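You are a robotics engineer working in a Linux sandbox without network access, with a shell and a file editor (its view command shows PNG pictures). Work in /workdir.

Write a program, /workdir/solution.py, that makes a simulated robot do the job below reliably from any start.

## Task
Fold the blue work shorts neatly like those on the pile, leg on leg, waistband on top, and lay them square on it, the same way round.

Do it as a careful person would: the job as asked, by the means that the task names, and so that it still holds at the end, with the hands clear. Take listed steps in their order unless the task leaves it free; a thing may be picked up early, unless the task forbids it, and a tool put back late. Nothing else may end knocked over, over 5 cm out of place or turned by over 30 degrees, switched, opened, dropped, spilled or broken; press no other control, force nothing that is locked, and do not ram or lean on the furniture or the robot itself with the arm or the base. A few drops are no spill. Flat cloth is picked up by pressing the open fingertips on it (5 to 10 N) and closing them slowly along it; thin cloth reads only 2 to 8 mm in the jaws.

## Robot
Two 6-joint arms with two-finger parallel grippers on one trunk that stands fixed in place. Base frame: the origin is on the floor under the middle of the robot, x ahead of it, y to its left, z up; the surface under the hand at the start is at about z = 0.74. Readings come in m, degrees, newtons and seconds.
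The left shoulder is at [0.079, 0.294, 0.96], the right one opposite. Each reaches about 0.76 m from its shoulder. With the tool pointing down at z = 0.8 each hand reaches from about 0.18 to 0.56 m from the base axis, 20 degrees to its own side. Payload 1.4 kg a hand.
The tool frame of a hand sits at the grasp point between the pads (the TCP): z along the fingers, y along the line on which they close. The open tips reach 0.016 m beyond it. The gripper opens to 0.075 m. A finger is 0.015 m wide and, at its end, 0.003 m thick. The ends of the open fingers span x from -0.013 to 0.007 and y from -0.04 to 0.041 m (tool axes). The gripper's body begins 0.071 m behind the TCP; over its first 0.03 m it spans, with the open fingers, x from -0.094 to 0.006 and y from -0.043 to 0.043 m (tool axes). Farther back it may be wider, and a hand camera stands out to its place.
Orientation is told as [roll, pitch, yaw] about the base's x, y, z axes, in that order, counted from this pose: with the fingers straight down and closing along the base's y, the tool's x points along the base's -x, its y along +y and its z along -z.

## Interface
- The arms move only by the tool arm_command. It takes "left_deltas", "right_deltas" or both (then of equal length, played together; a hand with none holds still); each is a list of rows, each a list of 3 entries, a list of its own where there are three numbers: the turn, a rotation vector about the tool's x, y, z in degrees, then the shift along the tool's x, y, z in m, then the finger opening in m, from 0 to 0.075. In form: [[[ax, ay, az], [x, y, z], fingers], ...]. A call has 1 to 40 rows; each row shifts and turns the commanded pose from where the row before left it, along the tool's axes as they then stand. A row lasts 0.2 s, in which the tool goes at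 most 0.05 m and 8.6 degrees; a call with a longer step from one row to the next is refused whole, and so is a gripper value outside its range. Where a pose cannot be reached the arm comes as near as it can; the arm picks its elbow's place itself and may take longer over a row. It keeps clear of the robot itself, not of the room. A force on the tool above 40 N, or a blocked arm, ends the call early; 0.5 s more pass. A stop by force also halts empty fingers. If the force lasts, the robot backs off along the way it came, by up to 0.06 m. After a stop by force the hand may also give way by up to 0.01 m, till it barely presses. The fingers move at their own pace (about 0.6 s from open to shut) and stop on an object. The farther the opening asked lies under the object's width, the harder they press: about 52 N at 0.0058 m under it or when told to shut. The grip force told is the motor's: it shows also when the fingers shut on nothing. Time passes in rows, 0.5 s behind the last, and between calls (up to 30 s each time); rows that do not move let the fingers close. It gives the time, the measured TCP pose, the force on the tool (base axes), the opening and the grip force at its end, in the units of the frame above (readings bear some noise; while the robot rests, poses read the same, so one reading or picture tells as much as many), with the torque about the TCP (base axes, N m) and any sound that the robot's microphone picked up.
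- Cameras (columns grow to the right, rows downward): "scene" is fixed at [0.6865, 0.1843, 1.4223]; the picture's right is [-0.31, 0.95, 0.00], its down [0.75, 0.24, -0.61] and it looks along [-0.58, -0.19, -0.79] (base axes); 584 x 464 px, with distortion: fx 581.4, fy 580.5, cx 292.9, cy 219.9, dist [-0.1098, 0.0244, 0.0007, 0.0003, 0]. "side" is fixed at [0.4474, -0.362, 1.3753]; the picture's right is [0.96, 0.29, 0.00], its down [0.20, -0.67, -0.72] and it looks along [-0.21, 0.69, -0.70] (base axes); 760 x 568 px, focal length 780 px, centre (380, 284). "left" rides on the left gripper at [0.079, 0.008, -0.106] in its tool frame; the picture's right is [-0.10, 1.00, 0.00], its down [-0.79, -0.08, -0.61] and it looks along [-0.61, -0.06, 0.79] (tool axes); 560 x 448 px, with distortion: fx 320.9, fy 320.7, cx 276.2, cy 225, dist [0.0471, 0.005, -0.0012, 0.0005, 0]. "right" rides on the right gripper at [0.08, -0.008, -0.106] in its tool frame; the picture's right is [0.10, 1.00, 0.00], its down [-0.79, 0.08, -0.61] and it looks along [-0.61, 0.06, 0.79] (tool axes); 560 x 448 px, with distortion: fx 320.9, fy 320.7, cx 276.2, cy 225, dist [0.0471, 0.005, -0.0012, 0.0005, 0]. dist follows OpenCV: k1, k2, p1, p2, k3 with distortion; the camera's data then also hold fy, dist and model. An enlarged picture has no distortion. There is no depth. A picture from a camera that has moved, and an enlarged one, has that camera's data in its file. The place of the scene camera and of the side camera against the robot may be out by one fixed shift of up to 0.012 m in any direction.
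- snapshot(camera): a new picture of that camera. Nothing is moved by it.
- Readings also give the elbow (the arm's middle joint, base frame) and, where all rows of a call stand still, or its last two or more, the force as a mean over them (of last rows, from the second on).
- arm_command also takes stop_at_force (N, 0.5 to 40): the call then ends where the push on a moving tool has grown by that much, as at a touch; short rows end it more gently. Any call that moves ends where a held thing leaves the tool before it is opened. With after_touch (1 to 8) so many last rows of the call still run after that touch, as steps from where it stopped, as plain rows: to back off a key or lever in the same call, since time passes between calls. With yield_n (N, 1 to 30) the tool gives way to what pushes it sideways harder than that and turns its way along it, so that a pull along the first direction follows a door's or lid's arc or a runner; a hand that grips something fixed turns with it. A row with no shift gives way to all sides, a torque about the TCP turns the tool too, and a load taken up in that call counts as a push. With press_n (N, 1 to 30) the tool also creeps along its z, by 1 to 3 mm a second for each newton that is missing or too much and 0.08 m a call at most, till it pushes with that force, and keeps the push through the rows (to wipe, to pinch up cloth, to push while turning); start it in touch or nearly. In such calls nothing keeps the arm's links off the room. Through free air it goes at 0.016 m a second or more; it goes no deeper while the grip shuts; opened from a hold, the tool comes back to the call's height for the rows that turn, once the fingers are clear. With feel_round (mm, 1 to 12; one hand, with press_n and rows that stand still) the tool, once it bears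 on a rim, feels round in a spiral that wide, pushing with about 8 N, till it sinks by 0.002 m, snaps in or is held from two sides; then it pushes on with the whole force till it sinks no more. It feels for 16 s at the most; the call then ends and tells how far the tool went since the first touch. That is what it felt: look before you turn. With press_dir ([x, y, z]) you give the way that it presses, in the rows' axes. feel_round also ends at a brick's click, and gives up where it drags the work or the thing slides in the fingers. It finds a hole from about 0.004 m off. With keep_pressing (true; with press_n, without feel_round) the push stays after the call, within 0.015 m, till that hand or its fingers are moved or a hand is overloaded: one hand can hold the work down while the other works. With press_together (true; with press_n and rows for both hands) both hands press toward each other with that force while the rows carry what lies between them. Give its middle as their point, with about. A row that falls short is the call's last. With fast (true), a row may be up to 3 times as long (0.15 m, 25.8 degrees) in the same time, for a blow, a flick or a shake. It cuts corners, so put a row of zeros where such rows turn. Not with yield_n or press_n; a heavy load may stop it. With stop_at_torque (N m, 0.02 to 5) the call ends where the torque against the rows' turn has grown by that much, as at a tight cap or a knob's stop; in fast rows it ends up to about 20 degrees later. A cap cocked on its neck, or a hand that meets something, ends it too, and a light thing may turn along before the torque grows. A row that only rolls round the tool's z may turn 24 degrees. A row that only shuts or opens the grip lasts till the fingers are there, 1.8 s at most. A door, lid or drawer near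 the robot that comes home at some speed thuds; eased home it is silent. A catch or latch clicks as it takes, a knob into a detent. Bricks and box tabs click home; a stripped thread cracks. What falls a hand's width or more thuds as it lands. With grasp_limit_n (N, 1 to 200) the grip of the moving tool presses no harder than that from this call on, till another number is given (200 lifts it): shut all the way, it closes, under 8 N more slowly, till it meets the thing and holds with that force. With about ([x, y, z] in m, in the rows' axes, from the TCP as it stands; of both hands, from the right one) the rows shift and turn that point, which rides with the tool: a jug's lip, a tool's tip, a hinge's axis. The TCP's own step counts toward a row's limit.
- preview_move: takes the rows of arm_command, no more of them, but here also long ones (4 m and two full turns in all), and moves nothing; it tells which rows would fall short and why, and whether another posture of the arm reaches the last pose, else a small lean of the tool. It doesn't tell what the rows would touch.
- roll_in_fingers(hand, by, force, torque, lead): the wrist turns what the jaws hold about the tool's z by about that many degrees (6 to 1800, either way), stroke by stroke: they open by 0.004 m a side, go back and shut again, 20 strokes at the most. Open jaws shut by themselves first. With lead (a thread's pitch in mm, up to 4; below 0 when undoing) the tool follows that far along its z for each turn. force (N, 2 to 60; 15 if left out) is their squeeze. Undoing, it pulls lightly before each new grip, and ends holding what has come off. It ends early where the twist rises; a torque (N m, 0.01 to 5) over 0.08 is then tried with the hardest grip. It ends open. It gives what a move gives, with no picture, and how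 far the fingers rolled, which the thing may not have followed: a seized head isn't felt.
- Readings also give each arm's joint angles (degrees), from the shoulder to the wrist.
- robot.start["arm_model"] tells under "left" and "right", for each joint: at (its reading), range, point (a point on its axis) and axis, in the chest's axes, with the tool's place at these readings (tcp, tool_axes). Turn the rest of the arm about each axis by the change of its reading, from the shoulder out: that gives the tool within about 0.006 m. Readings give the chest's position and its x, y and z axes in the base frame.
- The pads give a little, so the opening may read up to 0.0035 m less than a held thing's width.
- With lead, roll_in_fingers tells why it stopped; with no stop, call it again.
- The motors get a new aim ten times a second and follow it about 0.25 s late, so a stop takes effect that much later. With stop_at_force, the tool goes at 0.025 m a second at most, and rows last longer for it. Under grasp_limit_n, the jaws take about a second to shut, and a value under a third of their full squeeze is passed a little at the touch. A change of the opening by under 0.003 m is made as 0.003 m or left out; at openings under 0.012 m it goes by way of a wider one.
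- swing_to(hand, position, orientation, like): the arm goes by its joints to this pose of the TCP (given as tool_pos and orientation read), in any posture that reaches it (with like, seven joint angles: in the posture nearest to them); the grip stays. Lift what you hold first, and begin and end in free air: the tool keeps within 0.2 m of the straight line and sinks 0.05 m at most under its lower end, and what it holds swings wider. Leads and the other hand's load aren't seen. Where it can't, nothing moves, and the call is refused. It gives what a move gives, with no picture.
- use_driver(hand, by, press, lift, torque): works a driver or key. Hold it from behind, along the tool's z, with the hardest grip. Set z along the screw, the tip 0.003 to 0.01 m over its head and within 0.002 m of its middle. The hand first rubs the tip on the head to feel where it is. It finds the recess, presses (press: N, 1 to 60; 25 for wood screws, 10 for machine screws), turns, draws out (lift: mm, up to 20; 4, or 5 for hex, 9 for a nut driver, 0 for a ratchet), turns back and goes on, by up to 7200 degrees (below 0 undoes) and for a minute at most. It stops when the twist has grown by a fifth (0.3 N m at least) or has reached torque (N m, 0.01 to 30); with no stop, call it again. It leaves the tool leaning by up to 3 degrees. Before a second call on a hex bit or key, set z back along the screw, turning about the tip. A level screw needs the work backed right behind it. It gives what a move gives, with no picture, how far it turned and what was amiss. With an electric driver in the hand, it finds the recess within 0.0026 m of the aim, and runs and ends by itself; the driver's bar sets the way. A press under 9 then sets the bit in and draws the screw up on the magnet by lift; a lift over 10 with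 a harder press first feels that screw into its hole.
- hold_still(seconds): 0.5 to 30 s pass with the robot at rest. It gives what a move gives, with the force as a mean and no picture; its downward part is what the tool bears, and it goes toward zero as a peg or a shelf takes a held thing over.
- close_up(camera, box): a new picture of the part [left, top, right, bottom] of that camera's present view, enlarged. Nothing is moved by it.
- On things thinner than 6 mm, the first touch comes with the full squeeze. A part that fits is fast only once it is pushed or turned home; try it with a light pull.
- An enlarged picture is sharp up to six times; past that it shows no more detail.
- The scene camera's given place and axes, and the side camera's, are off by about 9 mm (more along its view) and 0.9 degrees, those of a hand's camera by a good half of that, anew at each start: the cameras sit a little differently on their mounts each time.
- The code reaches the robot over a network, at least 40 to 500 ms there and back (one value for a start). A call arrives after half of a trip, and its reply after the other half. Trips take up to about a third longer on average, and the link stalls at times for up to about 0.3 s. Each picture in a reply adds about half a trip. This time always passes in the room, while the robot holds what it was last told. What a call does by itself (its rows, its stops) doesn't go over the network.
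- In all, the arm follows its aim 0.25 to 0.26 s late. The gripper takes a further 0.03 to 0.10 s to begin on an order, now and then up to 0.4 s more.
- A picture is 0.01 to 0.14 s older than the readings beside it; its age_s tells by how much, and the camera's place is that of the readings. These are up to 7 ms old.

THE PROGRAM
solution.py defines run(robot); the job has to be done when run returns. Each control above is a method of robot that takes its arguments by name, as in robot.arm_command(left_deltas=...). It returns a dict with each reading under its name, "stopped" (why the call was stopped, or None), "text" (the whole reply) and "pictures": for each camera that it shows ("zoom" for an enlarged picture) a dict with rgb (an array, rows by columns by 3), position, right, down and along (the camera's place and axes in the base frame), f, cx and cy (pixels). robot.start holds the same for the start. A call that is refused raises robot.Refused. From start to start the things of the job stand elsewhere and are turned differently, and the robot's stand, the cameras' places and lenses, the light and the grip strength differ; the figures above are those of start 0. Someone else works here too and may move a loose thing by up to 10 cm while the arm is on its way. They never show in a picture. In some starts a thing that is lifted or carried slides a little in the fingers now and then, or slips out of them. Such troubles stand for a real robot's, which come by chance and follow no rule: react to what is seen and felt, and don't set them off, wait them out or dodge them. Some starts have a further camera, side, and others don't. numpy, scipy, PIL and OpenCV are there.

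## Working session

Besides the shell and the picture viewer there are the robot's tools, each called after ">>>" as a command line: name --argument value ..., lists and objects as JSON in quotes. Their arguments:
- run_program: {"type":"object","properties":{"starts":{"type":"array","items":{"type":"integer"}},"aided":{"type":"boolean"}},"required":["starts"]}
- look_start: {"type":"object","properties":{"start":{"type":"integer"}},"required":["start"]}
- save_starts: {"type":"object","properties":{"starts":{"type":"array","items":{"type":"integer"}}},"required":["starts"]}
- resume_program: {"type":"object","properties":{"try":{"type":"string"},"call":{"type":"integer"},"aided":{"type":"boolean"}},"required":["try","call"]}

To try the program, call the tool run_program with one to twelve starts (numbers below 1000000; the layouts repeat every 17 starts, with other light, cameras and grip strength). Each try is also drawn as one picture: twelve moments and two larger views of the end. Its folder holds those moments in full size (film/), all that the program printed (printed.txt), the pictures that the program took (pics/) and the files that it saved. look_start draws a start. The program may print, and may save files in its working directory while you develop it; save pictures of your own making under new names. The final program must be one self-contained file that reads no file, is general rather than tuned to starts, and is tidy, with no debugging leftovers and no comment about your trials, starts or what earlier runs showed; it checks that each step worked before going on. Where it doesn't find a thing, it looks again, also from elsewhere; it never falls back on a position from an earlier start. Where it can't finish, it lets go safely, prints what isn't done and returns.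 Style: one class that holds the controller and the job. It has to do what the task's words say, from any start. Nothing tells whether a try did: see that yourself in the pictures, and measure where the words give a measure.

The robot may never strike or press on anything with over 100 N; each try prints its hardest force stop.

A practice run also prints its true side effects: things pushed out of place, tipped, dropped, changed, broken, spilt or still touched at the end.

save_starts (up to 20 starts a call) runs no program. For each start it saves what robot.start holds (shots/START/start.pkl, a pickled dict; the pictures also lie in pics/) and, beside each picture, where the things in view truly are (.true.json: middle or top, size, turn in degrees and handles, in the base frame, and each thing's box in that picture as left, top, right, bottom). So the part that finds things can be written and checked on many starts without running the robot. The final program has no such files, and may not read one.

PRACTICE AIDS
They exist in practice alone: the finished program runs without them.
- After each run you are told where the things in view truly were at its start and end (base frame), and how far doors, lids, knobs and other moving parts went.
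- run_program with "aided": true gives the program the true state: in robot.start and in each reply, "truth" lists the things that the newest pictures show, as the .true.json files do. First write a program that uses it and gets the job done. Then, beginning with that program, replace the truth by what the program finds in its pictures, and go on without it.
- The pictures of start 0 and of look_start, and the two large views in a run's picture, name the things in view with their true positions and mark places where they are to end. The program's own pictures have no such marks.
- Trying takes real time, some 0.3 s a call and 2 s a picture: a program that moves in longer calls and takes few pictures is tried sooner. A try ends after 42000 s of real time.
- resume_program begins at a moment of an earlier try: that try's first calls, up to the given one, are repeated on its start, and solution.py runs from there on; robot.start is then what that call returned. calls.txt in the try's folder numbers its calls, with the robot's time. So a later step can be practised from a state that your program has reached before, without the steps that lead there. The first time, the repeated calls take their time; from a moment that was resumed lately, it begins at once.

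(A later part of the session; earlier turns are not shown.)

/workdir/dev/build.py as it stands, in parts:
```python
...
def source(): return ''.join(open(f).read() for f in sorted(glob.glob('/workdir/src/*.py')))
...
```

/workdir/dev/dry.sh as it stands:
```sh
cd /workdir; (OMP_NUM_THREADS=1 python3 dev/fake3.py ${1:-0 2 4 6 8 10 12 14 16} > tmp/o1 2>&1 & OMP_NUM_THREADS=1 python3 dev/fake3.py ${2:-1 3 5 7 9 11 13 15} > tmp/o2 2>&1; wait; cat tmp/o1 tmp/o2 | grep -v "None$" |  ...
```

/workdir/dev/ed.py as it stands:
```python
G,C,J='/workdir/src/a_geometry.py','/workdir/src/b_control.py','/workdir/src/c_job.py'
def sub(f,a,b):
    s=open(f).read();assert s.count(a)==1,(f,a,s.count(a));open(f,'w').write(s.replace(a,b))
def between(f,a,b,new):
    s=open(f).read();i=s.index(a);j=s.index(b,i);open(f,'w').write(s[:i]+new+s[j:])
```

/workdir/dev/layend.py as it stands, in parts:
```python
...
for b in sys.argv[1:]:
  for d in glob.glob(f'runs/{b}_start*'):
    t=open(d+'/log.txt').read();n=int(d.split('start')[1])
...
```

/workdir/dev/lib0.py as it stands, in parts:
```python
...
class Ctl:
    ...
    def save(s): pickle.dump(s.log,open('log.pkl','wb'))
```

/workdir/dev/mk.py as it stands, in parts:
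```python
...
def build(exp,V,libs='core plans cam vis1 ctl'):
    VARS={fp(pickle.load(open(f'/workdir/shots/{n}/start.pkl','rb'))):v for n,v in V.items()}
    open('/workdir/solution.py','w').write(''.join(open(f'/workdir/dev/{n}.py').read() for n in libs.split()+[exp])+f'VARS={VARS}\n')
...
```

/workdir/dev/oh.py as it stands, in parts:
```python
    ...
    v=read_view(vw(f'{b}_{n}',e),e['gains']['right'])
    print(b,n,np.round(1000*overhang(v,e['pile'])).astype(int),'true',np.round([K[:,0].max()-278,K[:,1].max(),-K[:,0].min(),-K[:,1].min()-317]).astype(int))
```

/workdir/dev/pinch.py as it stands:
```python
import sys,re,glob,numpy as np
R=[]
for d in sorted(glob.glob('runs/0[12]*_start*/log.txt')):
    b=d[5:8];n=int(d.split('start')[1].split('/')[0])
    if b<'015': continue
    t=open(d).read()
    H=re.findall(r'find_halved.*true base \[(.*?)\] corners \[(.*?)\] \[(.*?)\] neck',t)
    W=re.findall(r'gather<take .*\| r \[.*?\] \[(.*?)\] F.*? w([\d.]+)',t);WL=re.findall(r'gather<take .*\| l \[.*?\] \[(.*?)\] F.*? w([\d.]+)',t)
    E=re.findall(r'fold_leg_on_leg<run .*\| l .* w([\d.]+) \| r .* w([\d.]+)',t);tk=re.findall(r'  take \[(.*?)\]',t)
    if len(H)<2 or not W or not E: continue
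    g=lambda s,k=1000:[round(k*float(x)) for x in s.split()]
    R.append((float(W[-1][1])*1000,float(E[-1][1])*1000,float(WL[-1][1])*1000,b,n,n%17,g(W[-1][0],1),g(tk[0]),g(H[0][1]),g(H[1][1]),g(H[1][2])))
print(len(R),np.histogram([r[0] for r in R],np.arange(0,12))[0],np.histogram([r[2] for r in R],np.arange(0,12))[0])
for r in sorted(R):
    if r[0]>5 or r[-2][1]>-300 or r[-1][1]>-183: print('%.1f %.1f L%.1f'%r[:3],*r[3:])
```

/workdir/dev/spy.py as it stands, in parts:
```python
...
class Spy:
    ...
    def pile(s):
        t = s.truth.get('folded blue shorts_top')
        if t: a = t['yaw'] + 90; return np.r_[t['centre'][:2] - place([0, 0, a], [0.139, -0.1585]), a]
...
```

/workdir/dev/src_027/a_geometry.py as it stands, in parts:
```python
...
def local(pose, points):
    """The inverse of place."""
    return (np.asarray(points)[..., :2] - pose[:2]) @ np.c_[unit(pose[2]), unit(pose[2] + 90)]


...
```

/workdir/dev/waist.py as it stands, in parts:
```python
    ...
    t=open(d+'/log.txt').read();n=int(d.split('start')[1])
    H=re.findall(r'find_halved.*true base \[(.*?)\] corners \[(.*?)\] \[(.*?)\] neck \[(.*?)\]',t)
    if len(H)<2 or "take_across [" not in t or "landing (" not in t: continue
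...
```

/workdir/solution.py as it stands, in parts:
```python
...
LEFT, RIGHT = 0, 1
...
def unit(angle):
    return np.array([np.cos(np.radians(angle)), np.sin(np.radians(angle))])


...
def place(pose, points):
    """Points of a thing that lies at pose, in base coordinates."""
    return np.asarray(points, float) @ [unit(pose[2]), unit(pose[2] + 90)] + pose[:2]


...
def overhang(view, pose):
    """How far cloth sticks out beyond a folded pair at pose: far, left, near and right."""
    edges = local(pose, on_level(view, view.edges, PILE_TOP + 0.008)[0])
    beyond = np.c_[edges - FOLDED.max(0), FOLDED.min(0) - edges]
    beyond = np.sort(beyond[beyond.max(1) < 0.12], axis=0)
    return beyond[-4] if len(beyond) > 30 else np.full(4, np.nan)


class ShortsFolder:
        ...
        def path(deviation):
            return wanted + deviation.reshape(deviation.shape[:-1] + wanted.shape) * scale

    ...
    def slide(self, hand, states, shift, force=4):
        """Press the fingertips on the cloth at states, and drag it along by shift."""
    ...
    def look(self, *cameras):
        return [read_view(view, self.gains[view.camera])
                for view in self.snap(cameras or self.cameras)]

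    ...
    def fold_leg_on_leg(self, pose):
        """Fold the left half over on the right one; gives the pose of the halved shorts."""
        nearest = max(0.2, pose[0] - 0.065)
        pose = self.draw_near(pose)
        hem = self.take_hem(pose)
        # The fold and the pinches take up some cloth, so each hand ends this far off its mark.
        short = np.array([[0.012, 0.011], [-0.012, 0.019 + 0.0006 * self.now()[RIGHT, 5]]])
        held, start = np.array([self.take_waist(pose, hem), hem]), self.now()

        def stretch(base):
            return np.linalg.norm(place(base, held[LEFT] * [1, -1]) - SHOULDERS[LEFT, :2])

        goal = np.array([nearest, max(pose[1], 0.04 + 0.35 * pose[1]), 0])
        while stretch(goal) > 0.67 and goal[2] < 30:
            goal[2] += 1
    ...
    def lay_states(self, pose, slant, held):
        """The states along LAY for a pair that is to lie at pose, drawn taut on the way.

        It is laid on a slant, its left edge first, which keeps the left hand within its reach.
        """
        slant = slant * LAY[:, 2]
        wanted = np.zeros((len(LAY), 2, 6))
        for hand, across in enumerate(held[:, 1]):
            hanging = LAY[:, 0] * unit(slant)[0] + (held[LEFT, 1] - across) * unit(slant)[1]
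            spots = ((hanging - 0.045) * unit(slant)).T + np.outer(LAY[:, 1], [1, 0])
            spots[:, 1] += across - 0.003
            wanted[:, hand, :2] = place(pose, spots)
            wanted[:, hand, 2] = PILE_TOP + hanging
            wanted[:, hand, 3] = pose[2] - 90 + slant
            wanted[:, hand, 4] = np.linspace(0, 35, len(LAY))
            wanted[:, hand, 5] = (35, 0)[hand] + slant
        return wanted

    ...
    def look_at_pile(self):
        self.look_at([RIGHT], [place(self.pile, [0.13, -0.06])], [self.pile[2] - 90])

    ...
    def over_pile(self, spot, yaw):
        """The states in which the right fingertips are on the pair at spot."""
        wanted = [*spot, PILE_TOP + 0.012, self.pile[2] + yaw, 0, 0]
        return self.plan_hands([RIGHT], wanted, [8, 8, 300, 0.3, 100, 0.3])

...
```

View /workdir/tmp/a.png

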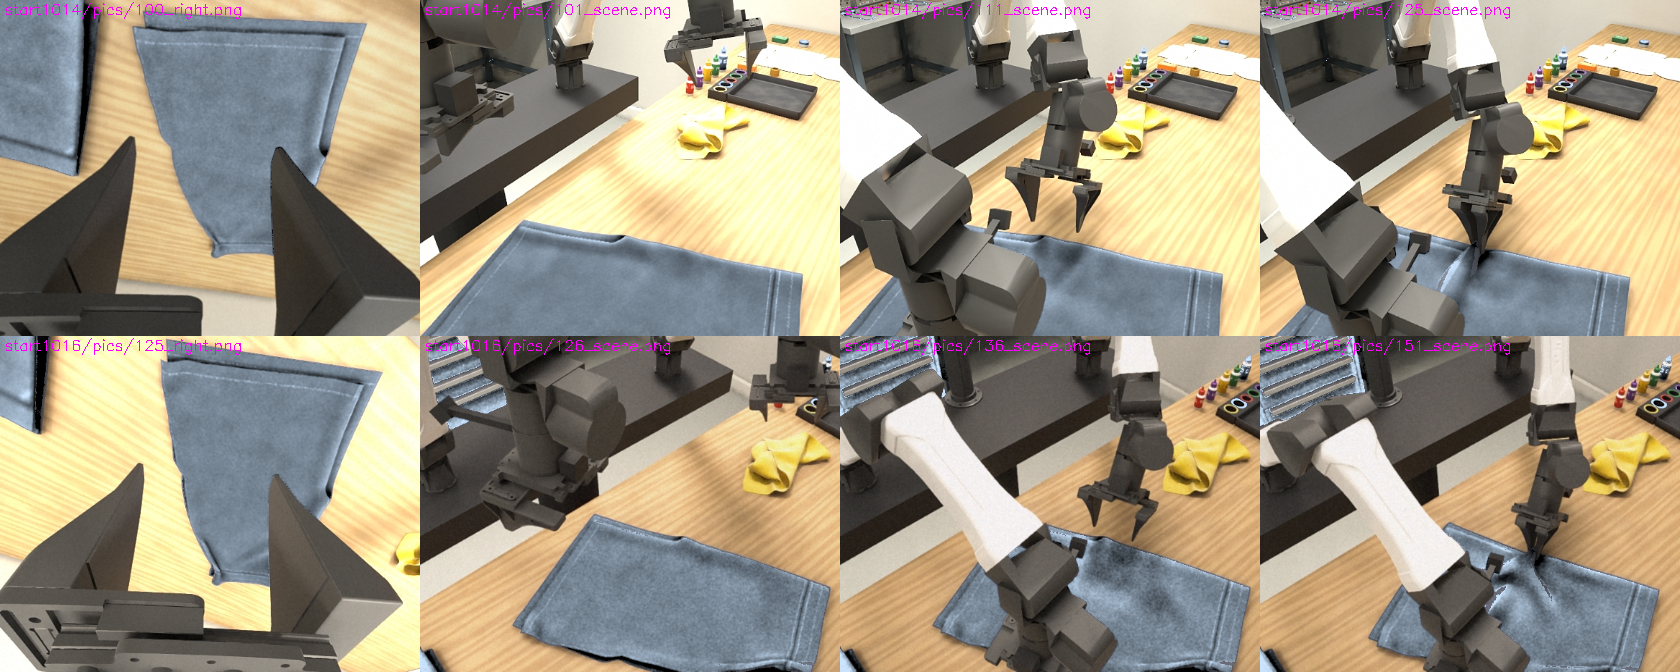

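```bash
cd /workdir; cp -r src dev/src_029; cp solution.py dev/solution_029.py; python3 - <<'E'
import sys;sys.path.insert(0,'dev')
from ed import *
sub(J,"[-0.012, 0.019 + 0.0006","[-0.012, 0.025 + 0.0006")
sub(J,"            spots[:, 1] += across - 0.003\n","            spots += [(0.005, 0)[hand], across - 0.003]\n")
E
python3 -c "print([(n,n%17) for n in (240,241,249,247,211,212,259,233,220,232,224,254,215,210)])"; ls shots | tr '\n' ' '
cat > dev/v8.py <<'E'
import sys;sys.path.insert(0,'dev');from build import *
V={k:dict(S=0.02) for k in (240,241,253,203,250,222,252)}
V.update({k:dict(S=-0.015) for k in (221,249,247,234,244)})
extra='''
def after(c, spy):
    c.slide(RIGHT, c.over_pile(place(c.pile, [0.2, -0.1]), 0), c.S * unit(c.pile[2]), 3)
    c.look_at_pile();overhang(c.look('right')[0], c.pile)
'''
build(V,[],extra)
E
python3 dev/v8.py; bash dev/dry.sh "240 250 222" "249 234 244"
```

```text
[(240, 2), (241, 3), (249, 11), (247, 9), (211, 7), (212, 8), (259, 4), (233, 12), (220, 16), (232, 11), (224, 3), (254, 16), (215, 11), (210, 6)]
0 1 10 103 104 105 106 108 109 11 113 114 115 12 123 13 132 14 140 15 16 17 2 200 201 202 203 204 205 206 207 208 209 210 211 212 213 214 215 216 217 218 219 22 220 221 222 223 224 225 226 227 228 229 230 231 232 233 234 235 236 237 238 239 24 240 241 242 243 244 245 246 247 248 249 250 251 252 253 254 255 256 257 258 259 3 34 39 4 41 5 51 56 58 6 7 8 9 240 cpu 22 landing (array([ 0.223, -0.352, 1.76 ]), 16) [ 0.223 -0.352 1.76 ]
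250 cpu 24 landing (array([ 0.266, -0.371, -3.41 ]), 32) [ 0.25 -0.396 -3.41 ]
222 cpu 23 landing (array([ 0.232, -0.387, -1.574]), 28) [ 0.191 -0.456 -1.574]
249 cpu 18 landing (array([ 0.24 , -0.364, 5.057]), 18) [ 0.24 -0.364 5.057]
234 cpu 20 landing (array([ 0.298, -0.364, 3.452]), 28) [ 0.251 -0.464 3.452]
244 cpu 20 landing (array([ 0.3 , -0.259, -4.91 ]), 18) [ 0.3 -0.259 -4.91 ] 
```

>>> run_program --starts '[240,241,253,203,250,222,252,221,249,247,234,244]' --aided true

```text
start 240: the program ran to its end; ended at 254 s after 148 calls; force stops 0; side effects: none; picture: runs/030_start240/film.png
truly, at the start (base frame, m): blue work shorts middle [0.433, -0.01, 0.743], its own corners (two of the hem, then the upper outer ends) [[0.195, 0.307, 0.746], [0.195, -0.327, 0.746], [0.675, -0.208, 0.747], [0.674, 0.185, 0.751]], the middle of its top edge [0.675, -0.01, 0.742], 100% lying open; yellow duster middle [0.342, 0.458, 0.756], its own corners [[0.371, 0.43, 0.743], [0.343, 0.324, 0.741], [0.268, 0.476, 0.766], [0.403, 0.557, 0.741]], 28% lying open; folded blue shorts middle [0.365, -0.507, 0.764], turned -89.0 degrees; folded blue shorts middle [0.37, -0.5, 0.748], turned -92.0 degrees
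truly, at the end (base frame, m): blue work shorts middle [0.352, -0.488, 0.781], its own corners (two of the hem, then the upper outer ends) [[0.396, -0.669, 0.773], [0.421, -0.67, 0.773], [0.515, -0.54, 0.775], [0.5, -0.536, 0.797]], the middle of its top edge [0.505, -0.348, 0.786], 32% lying open; folded blue shorts middle [0.365, -0.507, 0.764], turned -89.0 degrees; folded blue shorts middle [0.37, -0.5, 0.748], turned -92.0 degrees; yellow duster middle [0.342, 0.458, 0.756], its own corners [[0.371, 0.43, 0.743], [0.343, 0.324, 0.741], [0.268, 0.476, 0.766], [0.403, 0.557, 0.741]], 28% lying open
{'S': 0.02} t=254 hems [ 167 -321] [ 192 -322] waist [ 288 -194] [ 273 -190] neck [282  -2] box [17  1] [   7 -285] [ 192 -322] [282  -2] top 0.801

start 241: the program ran to its end; ended at 264 s after 147 calls; force stops 0; side effects: none; picture: runs/030_start241/film.png
truly, at the start (base frame, m): blue work shorts middle [0.433, -0.01, 0.743], its own corners (two of the hem, then the upper outer ends) [[0.195, 0.307, 0.746], [0.195, -0.327, 0.746], [0.675, -0.208, 0.747], [0.674, 0.185, 0.751]], the middle of its top edge [0.675, -0.01, 0.742], 100% lying open; folded blue shorts middle [0.329, -0.509, 0.764], turned -86.0 degrees; folded blue shorts middle [0.334, -0.503, 0.748], turned -89.0 degrees; yellow duster middle [0.342, 0.458, 0.756], its own corners [[0.371, 0.43, 0.743], [0.343, 0.324, 0.741], [0.268, 0.476, 0.766], [0.403, 0.557, 0.741]], 28% lying open
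truly, at the end (base frame, m): blue work shorts middle [0.306, -0.494, 0.781], its own corners (two of the hem, then the upper outer ends) [[0.349, -0.668, 0.77], [0.378, -0.677, 0.772], [0.469, -0.536, 0.775], [0.464, -0.536, 0.803]], the middle of its top edge [0.451, -0.349, 0.78], 31% lying open; folded blue shorts middle [0.329, -0.509, 0.764], turned -86.0 degrees; folded blue shorts middle [0.334, -0.503, 0.748], turned -89.0 degrees; yellow duster middle [0.342, 0.458, 0.756], its own corners [[0.371, 0.43, 0.743], [0.343, 0.324, 0.741], [0.268, 0.476, 0.766], [0.403, 0.557, 0.741]], 28% lying open; red sealant bottle middle [0.203, 0.644, 0.775], turned 22.0 degrees
{'S': 0.02} t=263 hems [ 148 -319] [ 176 -330] waist [ 277 -195] [ 272 -195] neck [272  -7] box [ 20 -15] [  -9 -281] [ 176 -330] [272  -7] top 0.807

start 253: the program ran to its end; ended at 248 s after 147 calls; force stops 0; side effects: none; picture: runs/030_start253/film.png
truly, at the start (base frame, m): blue work shorts middle [0.433, -0.01, 0.743], its own corners (two of the hem, then the upper outer ends) [[0.195, 0.307, 0.746], [0.195, -0.327, 0.746], [0.675, -0.208, 0.747], [0.674, 0.185, 0.751]], the middle of its top edge [0.675, -0.01, 0.742], 100% lying open; folded blue shorts middle [0.33, -0.514, 0.764], turned -93.0 degrees; folded blue shorts middle [0.336, -0.509, 0.748], turned -96.0 degrees; yellow duster middle [0.342, 0.458, 0.756], its own corners [[0.371, 0.43, 0.743], [0.343, 0.324, 0.741], [0.268, 0.476, 0.766], [0.403, 0.557, 0.741]], 28% lying open
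truly, at the end (base frame, m): blue work shorts middle [0.318, -0.497, 0.781], its own corners (two of the hem, then the upper outer ends) [[0.344, -0.649, 0.781], [0.361, -0.692, 0.759], [0.474, -0.568, 0.774], [0.47, -0.542, 0.803]], the middle of its top edge [0.478, -0.369, 0.777], 32% lying open; folded blue shorts middle [0.331, -0.514, 0.764], turned -93.0 degrees; folded blue shorts middle [0.336, -0.509, 0.748], turned -96.0 degrees; yellow duster middle [0.342, 0.458, 0.756], its own corners [[0.371, 0.43, 0.743], [0.343, 0.324, 0.741], [0.268, 0.476, 0.766], [0.403, 0.557, 0.741]], 28% lying open; red sealant bottle middle [0.203, 0.644, 0.775], turned 22.0 degrees
{'S': 0.02} t=248 hems [ 159 -293] [ 178 -335] waist [ 285 -205] [ 279 -179] neck [278  -6] box [  20 -291] [ 178 -335] [277  -2] [ 21 -10] top 0.806

start 203: the program ran to its end; ended at 218 s after 145 calls; force stops 0; side effects: none; picture: runs/030_start203/film.png
truly, at the start (base frame, m): blue work shorts middle [0.433, -0.01, 0.743], its own corners (two of the hem, then the upper outer ends) [[0.195, 0.307, 0.746], [0.195, -0.327, 0.746], [0.675, -0.208, 0.747], [0.674, 0.185, 0.751]], the middle of its top edge [0.675, -0.01, 0.742], 100% lying open; yellow duster middle [0.342, 0.458, 0.756], its own corners [[0.371, 0.43, 0.743], [0.343, 0.324, 0.741], [0.268, 0.476, 0.766], [0.403, 0.557, 0.741]], 28% lying open; folded blue shorts middle [0.345, -0.505, 0.764], turned -88.0 degrees; folded blue shorts middle [0.35, -0.498, 0.748], turned -91.0 degrees
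truly, at the end (base frame, m): blue work shorts middle [0.329, -0.498, 0.782], its own corners (two of the hem, then the upper outer ends) [[0.348, -0.674, 0.751], [0.391, -0.673, 0.776], [0.496, -0.537, 0.774], [0.476, -0.565, 0.788]], the middle of its top edge [0.484, -0.372, 0.797], 33% lying open; folded blue shorts middle [0.344, -0.505, 0.764], turned -88.0 degrees; folded blue shorts middle [0.35, -0.498, 0.748], turned -91.0 degrees; yellow duster middle [0.342, 0.458, 0.756], its own corners [[0.371, 0.43, 0.743], [0.343, 0.324, 0.741], [0.268, 0.476, 0.766], [0.403, 0.557, 0.741]], 28% lying open; red sealant bottle middle [0.203, 0.644, 0.775], turned 22.0 degrees
{'S': 0.02} t=218 hems [ 137 -328] [ 180 -328] waist [ 290 -196] [ 269 -223] neck [284 -30] box [ 25 -10] [ -11 -287] [ 180 -328] [285 -21] top 0.802

start 250: the program ran to its end; ended at 271 s after 157 calls; force stops 0; side effects: none; picture: runs/030_start250/film.png
truly, at the start (base frame, m): blue work shorts middle [0.433, -0.06, 0.743], its own corners (two of the hem, then the upper outer ends) [[0.195, 0.257, 0.746], [0.195, -0.377, 0.746], [0.675, -0.258, 0.747], [0.674, 0.135, 0.751]], the middle of its top edge [0.675, -0.06, 0.742], 100% lying open; yellow duster middle [0.342, 0.408, 0.756], its own corners [[0.371, 0.38, 0.743], [0.343, 0.274, 0.741], [0.268, 0.426, 0.766], [0.403, 0.507, 0.741]], 28% lying open
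truly, at the end (base frame, m): blue work shorts middle [0.312, -0.539, 0.781], its own corners (two of the hem, then the upper outer ends) [[0.37, -0.708, 0.776], [0.409, -0.715, 0.77], [0.475, -0.572, 0.774], [0.452, -0.597, 0.791]], the middle of its top edge [0.449, -0.402, 0.794], 32% lying open; folded blue shorts middle [0.331, -0.569, 0.764], turned -86.0 degrees; yellow duster middle [0.342, 0.408, 0.756], its own corners [[0.371, 0.38, 0.743], [0.343, 0.274, 0.741], [0.268, 0.426, 0.766], [0.403, 0.507, 0.741]], 28% lying open; folded blue shorts middle [0.336, -0.563, 0.748], turned -89.0 degrees; red sealant bottle middle [0.203, 0.594, 0.775], turned 22.0 degrees; black caddy middle [0.385, 0.71, 0.753], turned 0.0 degrees; purple threadlocker bottle middle [0.203, 0.652, 0.775], turned 22.0 degrees
{'S': 0.02} t=270 hems [ 168 -300] [ 207 -310] waist [ 282 -172] [ 258 -195] neck [268   0] box [11  2] [ -14 -259] [ 207 -310] [269   8] top 0.803

start 222: the program ran to its end; ended at 270 s after 148 calls; force stops 0; side effects: none; picture: runs/030_start222/film.png
truly, at the start (base frame, m): blue work shorts middle [0.433, -0.11, 0.743], its own corners (two of the hem, then the upper outer ends) [[0.195, 0.207, 0.746], [0.195, -0.427, 0.746], [0.675, -0.308, 0.747], [0.674, 0.085, 0.751]], the middle of its top edge [0.675, -0.11, 0.742], 100% lying open; yellow duster middle [0.342, 0.358, 0.756], its own corners [[0.371, 0.33, 0.743], [0.343, 0.224, 0.741], [0.268, 0.376, 0.766], [0.403, 0.457, 0.741]], 28% lying open; folded blue shorts middle [0.328, -0.615, 0.764], turned -89.0 degrees; folded blue shorts middle [0.333, -0.609, 0.748], turned -91.0 degrees
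truly, at the end (base frame, m): blue work shorts middle [0.313, -0.589, 0.781], its own corners (two of the hem, then the upper outer ends) [[0.371, -0.72, 0.773], [0.396, -0.755, 0.768], [0.466, -0.647, 0.777], [0.453, -0.636, 0.801]], the middle of its top edge [0.455, -0.453, 0.784], 31% lying open; folded blue shorts middle [0.328, -0.615, 0.764], turned -89.0 degrees; folded blue shorts middle [0.333, -0.609, 0.748], turned -91.0 degrees; yellow duster middle [0.342, 0.358, 0.756], its own corners [[0.371, 0.33, 0.743], [0.343, 0.224, 0.741], [0.268, 0.376, 0.766], [0.403, 0.457, 0.741]], 28% lying open
{'S': 0.02} t=270 hems [ 180 -264] [ 205 -300] waist [ 276 -193] [ 264 -182] neck [269   1] box [12  1] [  -2 -266] [ 209 -296] [269   1] top 0.804

start 252: the program ran to its end; ended at 243 s after 147 calls; force stops 0; side effects: none; picture: runs/030_start252/film.png
truly, at the start (base frame, m): blue work shorts middle [0.433, -0.06, 0.743], its own corners (two of the hem, then the upper outer ends) [[0.195, 0.257, 0.746], [0.195, -0.377, 0.746], [0.675, -0.258, 0.747], [0.674, 0.135, 0.751]], the middle of its top edge [0.675, -0.06, 0.742], 100% lying open; yellow duster middle [0.342, 0.408, 0.756], its own corners [[0.371, 0.38, 0.743], [0.343, 0.274, 0.741], [0.268, 0.426, 0.766], [0.403, 0.507, 0.741]], 28% lying open
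truly, at the end (base frame, m): blue work shorts middle [0.37, -0.526, 0.781], its own corners (two of the hem, then the upper outer ends) [[0.432, -0.69, 0.774], [0.468, -0.704, 0.772], [0.526, -0.574, 0.776], [0.519, -0.563, 0.798]], the middle of its top edge [0.505, -0.377, 0.778], 31% lying open; folded blue shorts middle [0.382, -0.551, 0.764], turned -85.0 degrees; yellow duster middle [0.342, 0.408, 0.756], its own corners [[0.371, 0.38, 0.743], [0.343, 0.274, 0.741], [0.268, 0.426, 0.766], [0.403, 0.507, 0.741]], 28% lying open; folded blue shorts middle [0.387, -0.545, 0.748], turned -87.0 degrees; red sealant bottle middle [0.203, 0.594, 0.775], turned 22.0 degrees; purple threadlocker bottle middle [0.203, 0.652, 0.775], turned 22.0 degrees; black caddy middle [0.385, 0.71, 0.753], turned 0.0 degrees
{'S': 0.02} t=243 hems [ 177 -301] [ 211 -318] waist [ 280 -194] [ 274 -182] neck [277   4] box [18  0] [   3 -259] [ 211 -318] [277   4] top 0.802

start 221: the program ran to its end; ended at 224 s after 163 calls; force stops 0; side effects: none; picture: runs/030_start221/film.png
truly, at the start (base frame, m): blue work shorts middle [0.433, 0.09, 0.743], its own corners (two of the hem, then the upper outer ends) [[0.195, 0.407, 0.746], [0.195, -0.227, 0.746], [0.675, -0.108, 0.747], [0.674, 0.285, 0.751]], the middle of its top edge [0.675, 0.09, 0.742], 100% lying open; yellow duster middle [0.342, 0.558, 0.756], its own corners [[0.371, 0.53, 0.743], [0.343, 0.424, 0.741], [0.268, 0.576, 0.766], [0.403, 0.657, 0.741]], 28% lying open; folded blue shorts middle [0.419, -0.413, 0.764], turned -84.0 degrees; folded blue shorts middle [0.424, -0.407, 0.748], turned -87.0 degrees
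truly, at the end (base frame, m): blue work shorts middle [0.411, -0.394, 0.781], its own corners (two of the hem, then the upper outer ends) [[0.479, -0.563, 0.773], [0.523, -0.551, 0.766], [0.566, -0.428, 0.775], [0.555, -0.424, 0.804]], the middle of its top edge [0.541, -0.242, 0.786], 32% lying open; folded blue shorts middle [0.419, -0.413, 0.764], turned -84.0 degrees; folded blue shorts middle [0.424, -0.407, 0.748], turned -86.0 degrees; yellow duster middle [0.342, 0.558, 0.756], its own corners [[0.371, 0.53, 0.743], [0.343, 0.424, 0.741], [0.268, 0.576, 0.766], [0.403, 0.657, 0.741]], 28% lying open
{'S': -0.015} t=224 hems [ 183 -314] [ 228 -307] waist [ 284 -189] [ 273 -184] neck [278  -1] box [23  0] [  21 -289] [ 228 -307] [278  -1] top 0.805

start 249: the program ran to its end; ended at 203 s after 146 calls; force stops 0; side effects: none; picture: runs/030_start249/film.png
truly, at the start (base frame, m): blue work shorts middle [0.433, -0.01, 0.743], its own corners (two of the hem, then the upper outer ends) [[0.195, 0.307, 0.746], [0.195, -0.327, 0.746], [0.675, -0.208, 0.747], [0.674, 0.185, 0.751]], the middle of its top edge [0.675, -0.01, 0.742], 100% lying open; yellow duster middle [0.342, 0.458, 0.756], its own corners [[0.371, 0.43, 0.743], [0.343, 0.324, 0.741], [0.268, 0.476, 0.766], [0.403, 0.557, 0.741]], 28% lying open; folded blue shorts middle [0.394, -0.508, 0.764], turned -94.0 degrees; folded blue shorts middle [0.4, -0.502, 0.748], turned -97.0 degrees
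truly, at the end (base frame, m): blue work shorts middle [0.38, -0.483, 0.781], its own corners (two of the hem, then the upper outer ends) [[0.401, -0.641, 0.773], [0.44, -0.673, 0.773], [0.533, -0.539, 0.776], [0.518, -0.539, 0.802]], the middle of its top edge [0.535, -0.354, 0.792], 31% lying open; folded blue shorts middle [0.393, -0.508, 0.764], turned -94.0 degrees; folded blue shorts middle [0.4, -0.502, 0.748], turned -97.0 degrees; yellow duster middle [0.342, 0.458, 0.756], its own corners [[0.371, 0.43, 0.743], [0.343, 0.324, 0.741], [0.268, 0.476, 0.766], [0.403, 0.557, 0.741]], 28% lying open
{'S': -0.015} t=203 hems [ 156 -291] [ 197 -320] waist [ 281 -180] [ 266 -181] neck [270   5] box [  -3 -270] [ 197 -320] [269   6] [ 12 -14] top 0.805

start 247: the program ran to its end; ended at 282 s after 159 calls; force stops 0; side effects: none; picture: runs/030_start247/film.png
truly, at the start (base frame, m): blue work shorts middle [0.483, 0.09, 0.743], its own corners (two of the hem, then the upper outer ends) [[0.245, 0.407, 0.746], [0.245, -0.227, 0.746], [0.725, -0.108, 0.747], [0.724, 0.285, 0.751]], the middle of its top edge [0.725, 0.09, 0.742], 100% lying open; yellow duster middle [0.392, 0.558, 0.756], its own corners [[0.421, 0.53, 0.743], [0.393, 0.424, 0.741], [0.318, 0.576, 0.766], [0.453, 0.657, 0.741]], 28% lying open; folded blue shorts middle [0.404, -0.414, 0.764], turned -85.0 degrees; folded blue shorts middle [0.409, -0.408, 0.748], turned -88.0 degrees
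truly, at the end (base frame, m): blue work shorts middle [0.392, -0.398, 0.781], its own corners (two of the hem, then the upper outer ends) [[0.466, -0.57, 0.775], [0.491, -0.56, 0.769], [0.551, -0.425, 0.775], [0.537, -0.444, 0.795]], the middle of its top edge [0.524, -0.253, 0.797], 32% lying open; folded blue shorts middle [0.404, -0.414, 0.764], turned -85.0 degrees; folded blue shorts middle [0.409, -0.408, 0.748], turned -88.0 degrees; yellow duster middle [0.392, 0.558, 0.756], its own corners [[0.421, 0.53, 0.743], [0.393, 0.424, 0.741], [0.318, 0.576, 0.766], [0.453, 0.657, 0.741]], 28% lying open
{'S': -0.015} t=281 hems [ 187 -319] [ 213 -312] waist [ 284 -182] [ 269 -200] neck [273  -9] box [ 18 -13] [   8 -284] [ 213 -312] [274  -3] top 0.799

start 234: the program ran to its end; ended at 241 s after 154 calls; force stops 0; side effects: none; picture: runs/030_start234/film.png
truly, at the start (base frame, m): blue work shorts middle [0.483, -0.11, 0.743], its own corners (two of the hem, then the upper outer ends) [[0.245, 0.207, 0.746], [0.245, -0.427, 0.746], [0.725, -0.308, 0.747], [0.724, 0.085, 0.751]], the middle of its top edge [0.725, -0.11, 0.742], 100% lying open; yellow duster middle [0.392, 0.358, 0.756], its own corners [[0.421, 0.33, 0.743], [0.393, 0.224, 0.741], [0.318, 0.376, 0.766], [0.453, 0.457, 0.741]], 28% lying open; folded blue shorts middle [0.425, -0.615, 0.764], turned -86.0 degrees; folded blue shorts middle [0.43, -0.609, 0.748], turned -89.0 degrees
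truly, at the end (base frame, m): blue work shorts middle [0.414, -0.601, 0.781], its own corners (two of the hem, then the upper outer ends) [[0.485, -0.765, 0.773], [0.507, -0.774, 0.769], [0.559, -0.659, 0.775], [0.553, -0.652, 0.799]], the middle of its top edge [0.55, -0.468, 0.787], 30% lying open; yellow duster middle [0.392, 0.358, 0.756], its own corners [[0.421, 0.33, 0.743], [0.393, 0.224, 0.741], [0.318, 0.376, 0.766], [0.453, 0.457, 0.741]], 28% lying open; folded blue shorts middle [0.425, -0.615, 0.764], turned -86.0 degrees; folded blue shorts middle [0.43, -0.609, 0.748], turned -89.0 degrees; black caddy middle [0.435, 0.66, 0.753], turned 0.0 degrees; yellow oil bottle middle [0.253, 0.66, 0.779], turned 22.0 degrees
{'S': -0.015} t=240 hems [ 188 -312] [ 210 -323] waist [ 270 -212] [ 264 -204] neck [274 -21] box [28 -1] [  -2 -274] [ 210 -323] [274 -21] top 0.800

start 244: the program ran to its end; ended at 285 s after 170 calls; force stops 0; side effects: none; picture: runs/030_start244/film.png
truly, at the start (base frame, m): blue work shorts middle [0.533, 0.09, 0.743], its own corners (two of the hem, then the upper outer ends) [[0.295, 0.407, 0.746], [0.295, -0.227, 0.746], [0.775, -0.108, 0.747], [0.774, 0.285, 0.751]], the middle of its top edge [0.775, 0.09, 0.742], 100% lying open; yellow duster middle [0.442, 0.558, 0.756], its own corners [[0.471, 0.53, 0.743], [0.443, 0.424, 0.741], [0.368, 0.576, 0.766], [0.503, 0.657, 0.741]], 28% lying open; folded blue shorts middle [0.426, -0.422, 0.764], turned -90.0 degrees; folded blue shorts middle [0.431, -0.416, 0.748], turned -93.0 degrees
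truly, at the end (base frame, m): blue work shorts middle [0.412, -0.403, 0.781], its own corners (two of the hem, then the upper outer ends) [[0.444, -0.572, 0.773], [0.501, -0.568, 0.774], [0.568, -0.44, 0.775], [0.558, -0.452, 0.796]], the middle of its top edge [0.552, -0.262, 0.795], 32% lying open; folded blue shorts middle [0.425, -0.423, 0.764], turned -90.0 degrees; folded blue shorts middle [0.432, -0.416, 0.748], turned -93.0 degrees; yellow duster middle [0.442, 0.558, 0.756], its own corners [[0.471, 0.53, 0.743], [0.443, 0.424, 0.741], [0.368, 0.576, 0.766], [0.503, 0.657, 0.741]], 28% lying open
{'S': -0.015} t=284 hems [ 158 -308] [ 215 -304] waist [ 282 -176] [ 272 -188] neck [266   2] box [ 14 -17] [   9 -298] [ 215 -304] [267   7] top 0.802
```

```bash
cd /workdir; python3 dev/waist.py 030 | cut -c5-; for n in 240 241 253 203 250 222 252 221 249 247 234 244; do grep overhang runs/030_start$n/log.txt | sed "s/ *overhang/$n/;s/box.*top//;s/  */ /g;s/\. / /g;s/\[ /[/g"; done; python3 dev/pinch.py | grep " 030 "
```

```text
221 L0  F1w 469 -182 | sm w 467 -198 nk 477 -12 hem  17 -322 | slant  8 held 213 212 | low 286 up 276 neck 278 hems 228 183 near  24  21
222 L1  F1w 469 -184 | sm w 467 -186 nk 479  -4 hem  14 -305 | slant 26 held 212 211 | low 275 up 262 neck 268 hems 205 179 near  11  -3
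240 L2  F1w 467 -187 | sm w 467 -198 nk 479 -10 hem   8 -320 | slant 20 held 213 212 | low 288 up 272 neck 281 hems 191 166 near  16   6
241 L3  F1w 471 -188 | sm w 467 -196 nk 478  -8 hem   9 -317 | slant 12 held 214 211 | low 276 up 269 neck 271 hems 176 148 near  19  -9
244 L6  F1w 473 -198 | sm w 475 -209 nk 477 -18 hem  22 -345 | slant 14 held 214 211 | low 284 up 274 neck 268 hems 215 158 near  14   9
247 L9  F1w 465 -195 | sm w 463 -216 nk 472 -23 hem   5 -326 | slant  8 held 215 212 | low 284 up 271 neck 274 hems 213 187 near  19   8
249 L11 F1w 475 -184 | sm w 473 -194 nk 480  -7 hem  16 -314 | slant 26 held 215 211 | low 281 up 268 neck 271 hems 197 156 near  -2 197
250 L12 F1w 476 -185 | sm w 475 -188 nk 479  -4 hem  16 -321 | slant 20 held 215 211 | low 283 up 259 neck 268 hems 206 168 near   9 -11
234 L13 F1w 474 -183 | sm w 472 -195 nk 478  -6 hem  16 -322 | slant 32 held 214 212 | low 270 up 265 neck 275 hems 210 188 near  28  -1
252 L14 F1w 472 -188 | sm w 470 -192 nk 476  -6 hem  18 -315 | slant 22 held 215 211 | low 279 up 268 neck 276 hems 211 177 near  16   0
253 L15 F1w 474 -178 | sm w 474 -181 nk 479  -1 hem  19 -273 | slant 18 held 212 212 | low 286 up 274 neck 279 hems 179 160 near   5 179
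203 L16 F1w 471 -191 | sm w 471 -207 nk 478 -18 hem   9 -328 | slant 14 held 215 211 | low 290 up 269 neck 284 hems 180 137 near  25 -11
mean    F1w 471 -187 | sm w 470 -197 nk 478 -10 hem  14 -317 | slant 18 held 214 211 | low 282 up 269 neck 274 hems 201 167 near  15  32
sd      [ 3  5  4 10  2  6  5 16  7  1  0  6  5  5 16 15  8 70]
240 [4 5 8 -8.] hems [166 -321] [191 -322] waist [288 -194] [272 -188] neck [281 -4] 0.803
240 [5 4 8 -5.] hems [167 -321] [192 -322] waist [288 -194] [273 -190] neck [282 -2] 0.801
241 [0 6 9 -15.] hems [148 -319] [176 -330] waist [276 -195] [269 -193] neck [271 -7] 0.806
241 [2 5 10 -13.] hems [148 -319] [176 -330] waist [277 -195] [272 -195] neck [272 -7] 0.807
253 [4 2 4 -2.] hems [160 -293] [179 -335] waist [286 -205] [274 -178] neck [279 -7] 0.805
253 [10 2 2 -1.] hems [159 -293] [178 -335] waist [285 -205] [279 -179] neck [278 -6] 0.806
203 [9 5 8 -25.] hems [137 -328] [180 -328] waist [290 -196] [269 -223] neck [284 -30] 0.802
203 [9 5 7 -17.] hems [137 -328] [180 -328] waist [290 -196] [269 -223] neck [284 -30] 0.802
250 [4 18 8 -22.] hems [168 -299] [206 -310] waist [283 -171] [259 -182] neck [268 10] 0.803
250 [3 9 9 -21.] hems [168 -300] [206 -310] waist [282 -172] [255 -195] neck [267 -2] 0.803
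250 [3 10 7 -20.] hems [168 -300] [207 -310] waist [282 -172] [258 -195] neck [268 0] 0.803
222 [-0 7 6 -19.] hems [179 -264] [205 -300] waist [275 -193] [262 -181] neck [268 0] 0.805
222 [0 6 7 -17.] hems [180 -264] [205 -300] waist [276 -193] [264 -182] neck [269 1] 0.804
252 [3 5 2 -3.] hems [177 -301] [211 -318] waist [279 -194] [268 -182] neck [276 2] 0.803
252 [7 4 -1 0.] hems [177 -301] [211 -318] waist [280 -194] [274 -182] neck [277 4] 0.802
221 [5 3 2 -8.] hems [183 -314] [228 -308] waist [286 -189] [276 -184] neck [278 -1] 0.806
221 [3 3 2 -4.] hems [183 -314] [228 -307] waist [284 -189] [273 -184] neck [278 -1] 0.805
249 [-4 7 9 -3.] hems [156 -291] [197 -320] waist [281 -180] [268 -182] neck [271 6] 0.805
249 [-3 6 9 -3.] hems [156 -291] [197 -320] waist [281 -180] [266 -181] neck [270 5] 0.805
247 [-3 1 5 -10.] hems [187 -319] [213 -312] waist [284 -182] [271 -201] neck [274 -8] 0.799
247 [-3 1 5 -8.] hems [187 -319] [213 -312] waist [284 -182] [269 -200] neck [273 -9] 0.799
234 [2 6 -3 -21.] hems [188 -312] [210 -323] waist [270 -212] [265 -204] neck [275 -20] 0.800
234 [0 4 -2 -15.] hems [188 -312] [210 -323] waist [270 -212] [264 -204] neck [274 -21] 0.800
244 [-1 9 6 -36.] hems [158 -308] [215 -304] waist [284 -177] [274 -188] neck [268 2] 0.802
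244 [-2 8 6 -34.] hems [158 -308] [215 -304] waist [282 -176] [272 -188] neck [266 2] 0.802
```

```bash
cd /workdir; OMP_NUM_THREADS=1 python3 dev/top.py p 0.0014 4 030 240,241,253,203,250,222,252,221,249,247,234,244 square_up:right:-1
```

```text
(no output)
```

View /workdir/tmp/a.png

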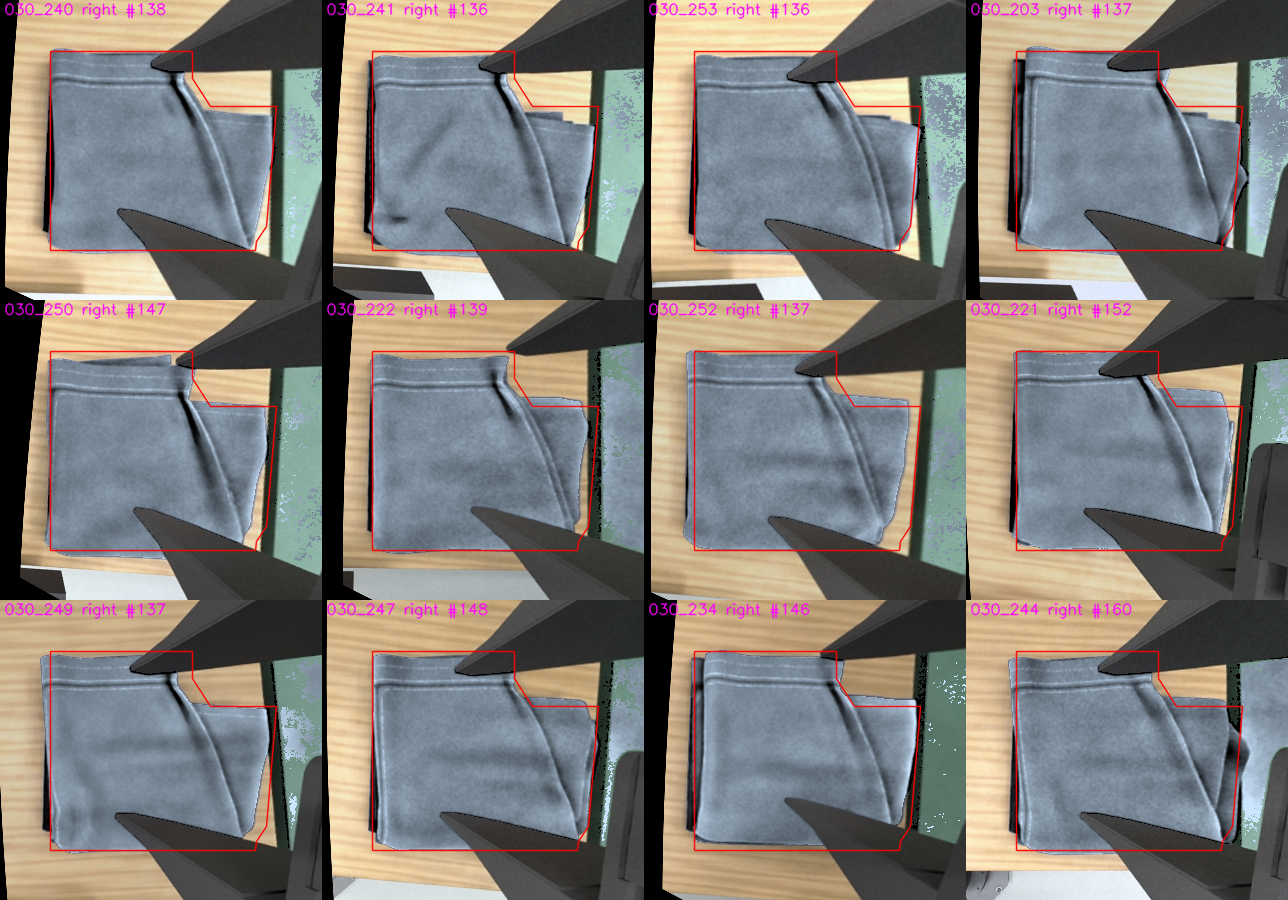

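```bash
cd /workdir; cat > dev/f1an.py <<'E'
import sys,re,glob,numpy as np
sys.path.insert(0,'dev');import build;exec(build.source())
f=lambda s:np.array(s.replace(',',' ').split(),float)
R=[]
for b in sys.argv[1:]:
  for d in glob.glob(f'runs/{b}_start*'):
    t=open(d+'/log.txt').read();n=int(d.split('start')[1])
    H=re.findall(r'find_halved.*true base \[(.*?)\] corners \[(.*?)\] \[(.*?)\] neck \[(.*?)\]',t)
    if len(H)<2: continue
    fb=re.findall(r'find_base<fold_leg_on_leg \[(.*?)\].*seen ([\d.]+).*true base \[(.*?)\]',t)[-1];est,tb=f(fb[0]),f(fb[2]);tb2=f(H[0][0])
    s=t[:t.index('let_go<fold_leg')]
    E=re.findall(r'\| l \[(.*?)\] \[(.*?)\] F.*? w([\d.]+) \| r \[(.*?)\] \[(.*?)\] F.*? w([\d.]+)',s)[-1]
    tk=re.findall(r'  take \[(.*?)\]',t);G=re.findall(r'gather<take .*\| r \[(.*?)\] \[(.*?)\] F.*? w([\d.]+)',t)[-1]
    th=re.findall(r'take<take_hem \[(.*?)\].*corners \[(.*?)\]',t)[-1];tbh=f(re.findall(r'take<take_hem .*true base \[(.*?)\]',t)[-1])
    herr=1000*local(f(th[0]),place(tbh,f(th[1])))-[0,317]
    hem=1000*f(tk[0]);end=1000*local(tb2,f(E[3]));endl=1000*local(tb2,f(E[0]))
    err=1000*(local(tb2,place(est,[0.08,-0.27]))-[0.08,-0.27])
    R.append([n%17,n,int(b),*hem,*herr,*f(G[1])[[0,2]],1000*float(G[2]),*err,*end,*endl,*1000*f(H[0][1]),*1000*f(H[1][1]),1000*f(H[0][3])[1],1000*f(H[1][3])[1]])
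R=np.array(sorted(R))
np.save('tmp/f1.npy',R)
for r in R: print('L%-2d %3d %d held %3.0f %3.0f cornerr %3.0f %3.0f yaw %2.0f lean %2.0f w %.1f | berr %3.0f %3.0f R %3.0f %4.0f L %3.0f %4.0f | F1 %2.0f %4.0f sm %2.0f %4.0f nk %3.0f %3.0f'%tuple(r))
E
python3 dev/f1an.py 026 028 030
```

```text
L0  221 26 held  91 284 cornerr  -0  -9 yaw 82 lean 28 w 5.0 | berr  -4   4 R  79 -238 L 430 -148 | F1 52 -198 sm 16 -319 nk  -3 -10
L0  221 28 held  89 283 cornerr   1  -9 yaw 83 lean 27 w 3.4 | berr  -5   4 R  79 -237 L 439 -149 | F1 19 -212 sm 11 -330 nk  -6 -15
L0  221 30 held  94 285 cornerr   0 -10 yaw 83 lean 28 w 4.8 | berr  -4   4 R  86 -234 L 439 -150 | F1 21 -211 sm 17 -322 nk  -4 -12
L0  238 26 held  95 286 cornerr   0 -11 yaw 82 lean 31 w 5.6 | berr  -4   4 R  83 -239 L 433 -156 | F1 41 -204 sm 15 -324 nk  -6 -14
L0  238 28 held  85 282 cornerr  -1  -9 yaw 82 lean 23 w 3.4 | berr  -4   4 R  81 -237 L 446 -157 | F1 18 -221 sm 21 -328 nk  -3 -15
L1  222 26 held  75 292 cornerr   3  -1 yaw 71 lean 11 w 4.8 | berr  -5  -2 R  57 -266 L 430 -160 | F1 40 -273 sm  3 -305 nk  -8  -8
L1  222 28 held  76 292 cornerr   2  -2 yaw 71 lean 10 w 3.2 | berr  -4  -3 R  60 -267 L 438 -161 | F1 51 -233 sm 18 -317 nk  -6  -9
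L1  222 30 held  76 292 cornerr   3  -1 yaw 71 lean 11 w 4.2 | berr  -5  -3 R  59 -259 L 440 -160 | F1 59 -265 sm 14 -305 nk  -3  -4
L2  206 26 held  73 300 cornerr   0  -9 yaw 75 lean 36 w 3.2 | berr  -3   4 R  63 -248 L 429 -150 | F1 22 -232 sm 16 -321 nk  -4  -8
L2  206 28 held  75 301 cornerr   0  -9 yaw 76 lean 36 w 3.1 | berr  -3   5 R  67 -250 L 443 -150 | F1  5 -267 sm 19 -332 nk  -4 -11
L2  240 30 held  72 299 cornerr  -3  -7 yaw 76 lean 35 w 6.0 | berr  -3  -1 R  62 -250 L 436 -159 | F1  6 -238 sm  8 -320 nk  -6 -10
L3  241 30 held  69 299 cornerr  -2  -7 yaw 78 lean 35 w 3.2 | berr  -2  -1 R  62 -248 L 440 -163 | F1 -2 -239 sm  9 -317 nk  -4  -8
L6  244 26 held  70 302 cornerr   2  -5 yaw 94 lean 38 w 5.0 | berr  -2   0 R  62 -254 L 429 -155 | F1 28 -254 sm 28 -340 nk -13 -16
L6  244 28 held  71 302 cornerr   5  -6 yaw 97 lean 38 w 2.4 | berr  -0   1 R  65 -251 L 436 -152 | F1  2 -253 sm 14 -331 nk -12 -16
L6  244 30 held  69 299 cornerr   3  -5 yaw 93 lean 38 w 3.2 | berr  -0  -0 R  71 -245 L 437 -157 | F1 13 -232 sm 22 -345 nk -12 -18
L9  247 30 held  67 300 cornerr  -1  -7 yaw 96 lean 34 w 4.6 | berr  -6  -6 R  58 -254 L 438 -172 | F1 10 -244 sm  5 -326 nk  -9 -23
L10 214 26 held  71 295 cornerr   2  -6 yaw 85 lean 30 w 3.1 | berr  -2   3 R  61 -247 L 434 -149 | F1 30 -229 sm 15 -307 nk  -4  -5
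L10 214 28 held  72 297 cornerr   3  -6 yaw 81 lean 31 w 3.3 | berr  -3   3 R  66 -249 L 449 -151 | F1 22 -239 sm 30 -326 nk  -1  -2
L11 249 30 held  89 298 cornerr   0 -11 yaw 76 lean 37 w 5.3 | berr   1   3 R  86 -241 L 445 -157 | F1 46 -211 sm 16 -314 nk  -2  -7
L12 250 26 held  66 297 cornerr   1  -3 yaw 71 lean 25 w 3.5 | berr  -4  -5 R  52 -262 L 428 -161 | F1 47 -243 sm 22 -319 nk  -3  -4
L12 250 28 held  65 299 cornerr   1  -4 yaw 71 lean 27 w 4.0 | berr  -5  -5 R  53 -263 L 438 -163 | F1  2 -261 sm 19 -330 nk  -2  -4
L12 250 30 held  64 297 cornerr   1  -4 yaw 72 lean 27 w 4.0 | berr  -4  -5 R  52 -254 L 437 -162 | F1  3 -253 sm 16 -321 nk  -3  -4
L13 200 26 held  73 294 cornerr  -3  -2 yaw 73 lean  9 w 5.7 | berr   0   1 R  62 -261 L 425 -156 | F1 70 -267 sm  5 -322 nk -10 -13
L13 200 28 held  72 293 cornerr  -2  -3 yaw 73 lean  9 w 3.2 | berr  -1   1 R  62 -261 L 439 -156 | F1 64 -270 sm 16 -310 nk  -3  -5
L13 234 26 held  78 293 cornerr   1  -2 yaw 73 lean  9 w 4.2 | berr   1   2 R  68 -260 L 425 -154 | F1 41 -248 sm 20 -288 nk  -4  -5
L13 234 28 held  75 293 cornerr  -1  -3 yaw 74 lean  9 w 3.2 | berr  -1   0 R  67 -264 L 437 -157 | F1 51 -228 sm 24 -327 nk  -3  -4
L13 234 30 held  75 294 cornerr   1  -3 yaw 72 lean 10 w 4.6 | berr  -0   2 R  65 -257 L 436 -156 | F1 53 -223 sm 16 -322 nk  -3  -6
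L14 252 26 held  82 293 cornerr   1 -11 yaw 77 lean 20 w 4.6 | berr   0   7 R  74 -251 L 429 -151 | F1 58 -219 sm 20 -318 nk  -5  -7
L14 252 28 held  82 290 cornerr   1 -11 yaw 77 lean 20 w 3.4 | berr  -1   7 R  75 -245 L 443 -150 | F1 29 -222 sm 22 -322 nk  -3  -6
L14 252 30 held  82 292 cornerr   1 -11 yaw 78 lean 21 w 3.4 | berr  -5   8 R  72 -243 L 437 -151 | F1 41 -213 sm 18 -315 nk  -5  -6
L15 253 26 held  83 297 cornerr   2 -10 yaw 79 lean 34 w 4.5 | berr  -5   3 R  69 -247 L 427 -155 | F1 58 -221 sm 12 -319 nk  -7 -10
L15 253 28 held  84 297 cornerr   2 -10 yaw 79 lean 34 w 7.7 | berr  -5   3 R  67 -251 L 439 -149 | F1 84 -229 sm 33 -271 nk  -1  -1
L15 253 30 held  83 297 cornerr   0 -10 yaw 81 lean 34 w 7.7 | berr  -6   3 R  68 -245 L 437 -155 | F1 34 -234 sm 19 -273 nk  -1  -1
L16 203 26 held  82 295 cornerr   1  -8 yaw 83 lean 33 w 5.9 | berr  -3   1 R  74 -248 L 429 -154 | F1  9 -238 sm 12 -331 nk -12 -30
L16 203 28 held  82 294 cornerr   1  -8 yaw 83 lean 33 w 8.4 | berr  -3   2 R  76 -248 L 446 -151 | F1 46 -215 sm 21 -309 nk  -4  -7
L16 203 30 held  82 294 cornerr   2  -8 yaw 83 lean 33 w 5.9 | berr  -3   2 R  77 -244 L 438 -157 | F1 16 -226 sm  9 -328 nk  -6 -18
```

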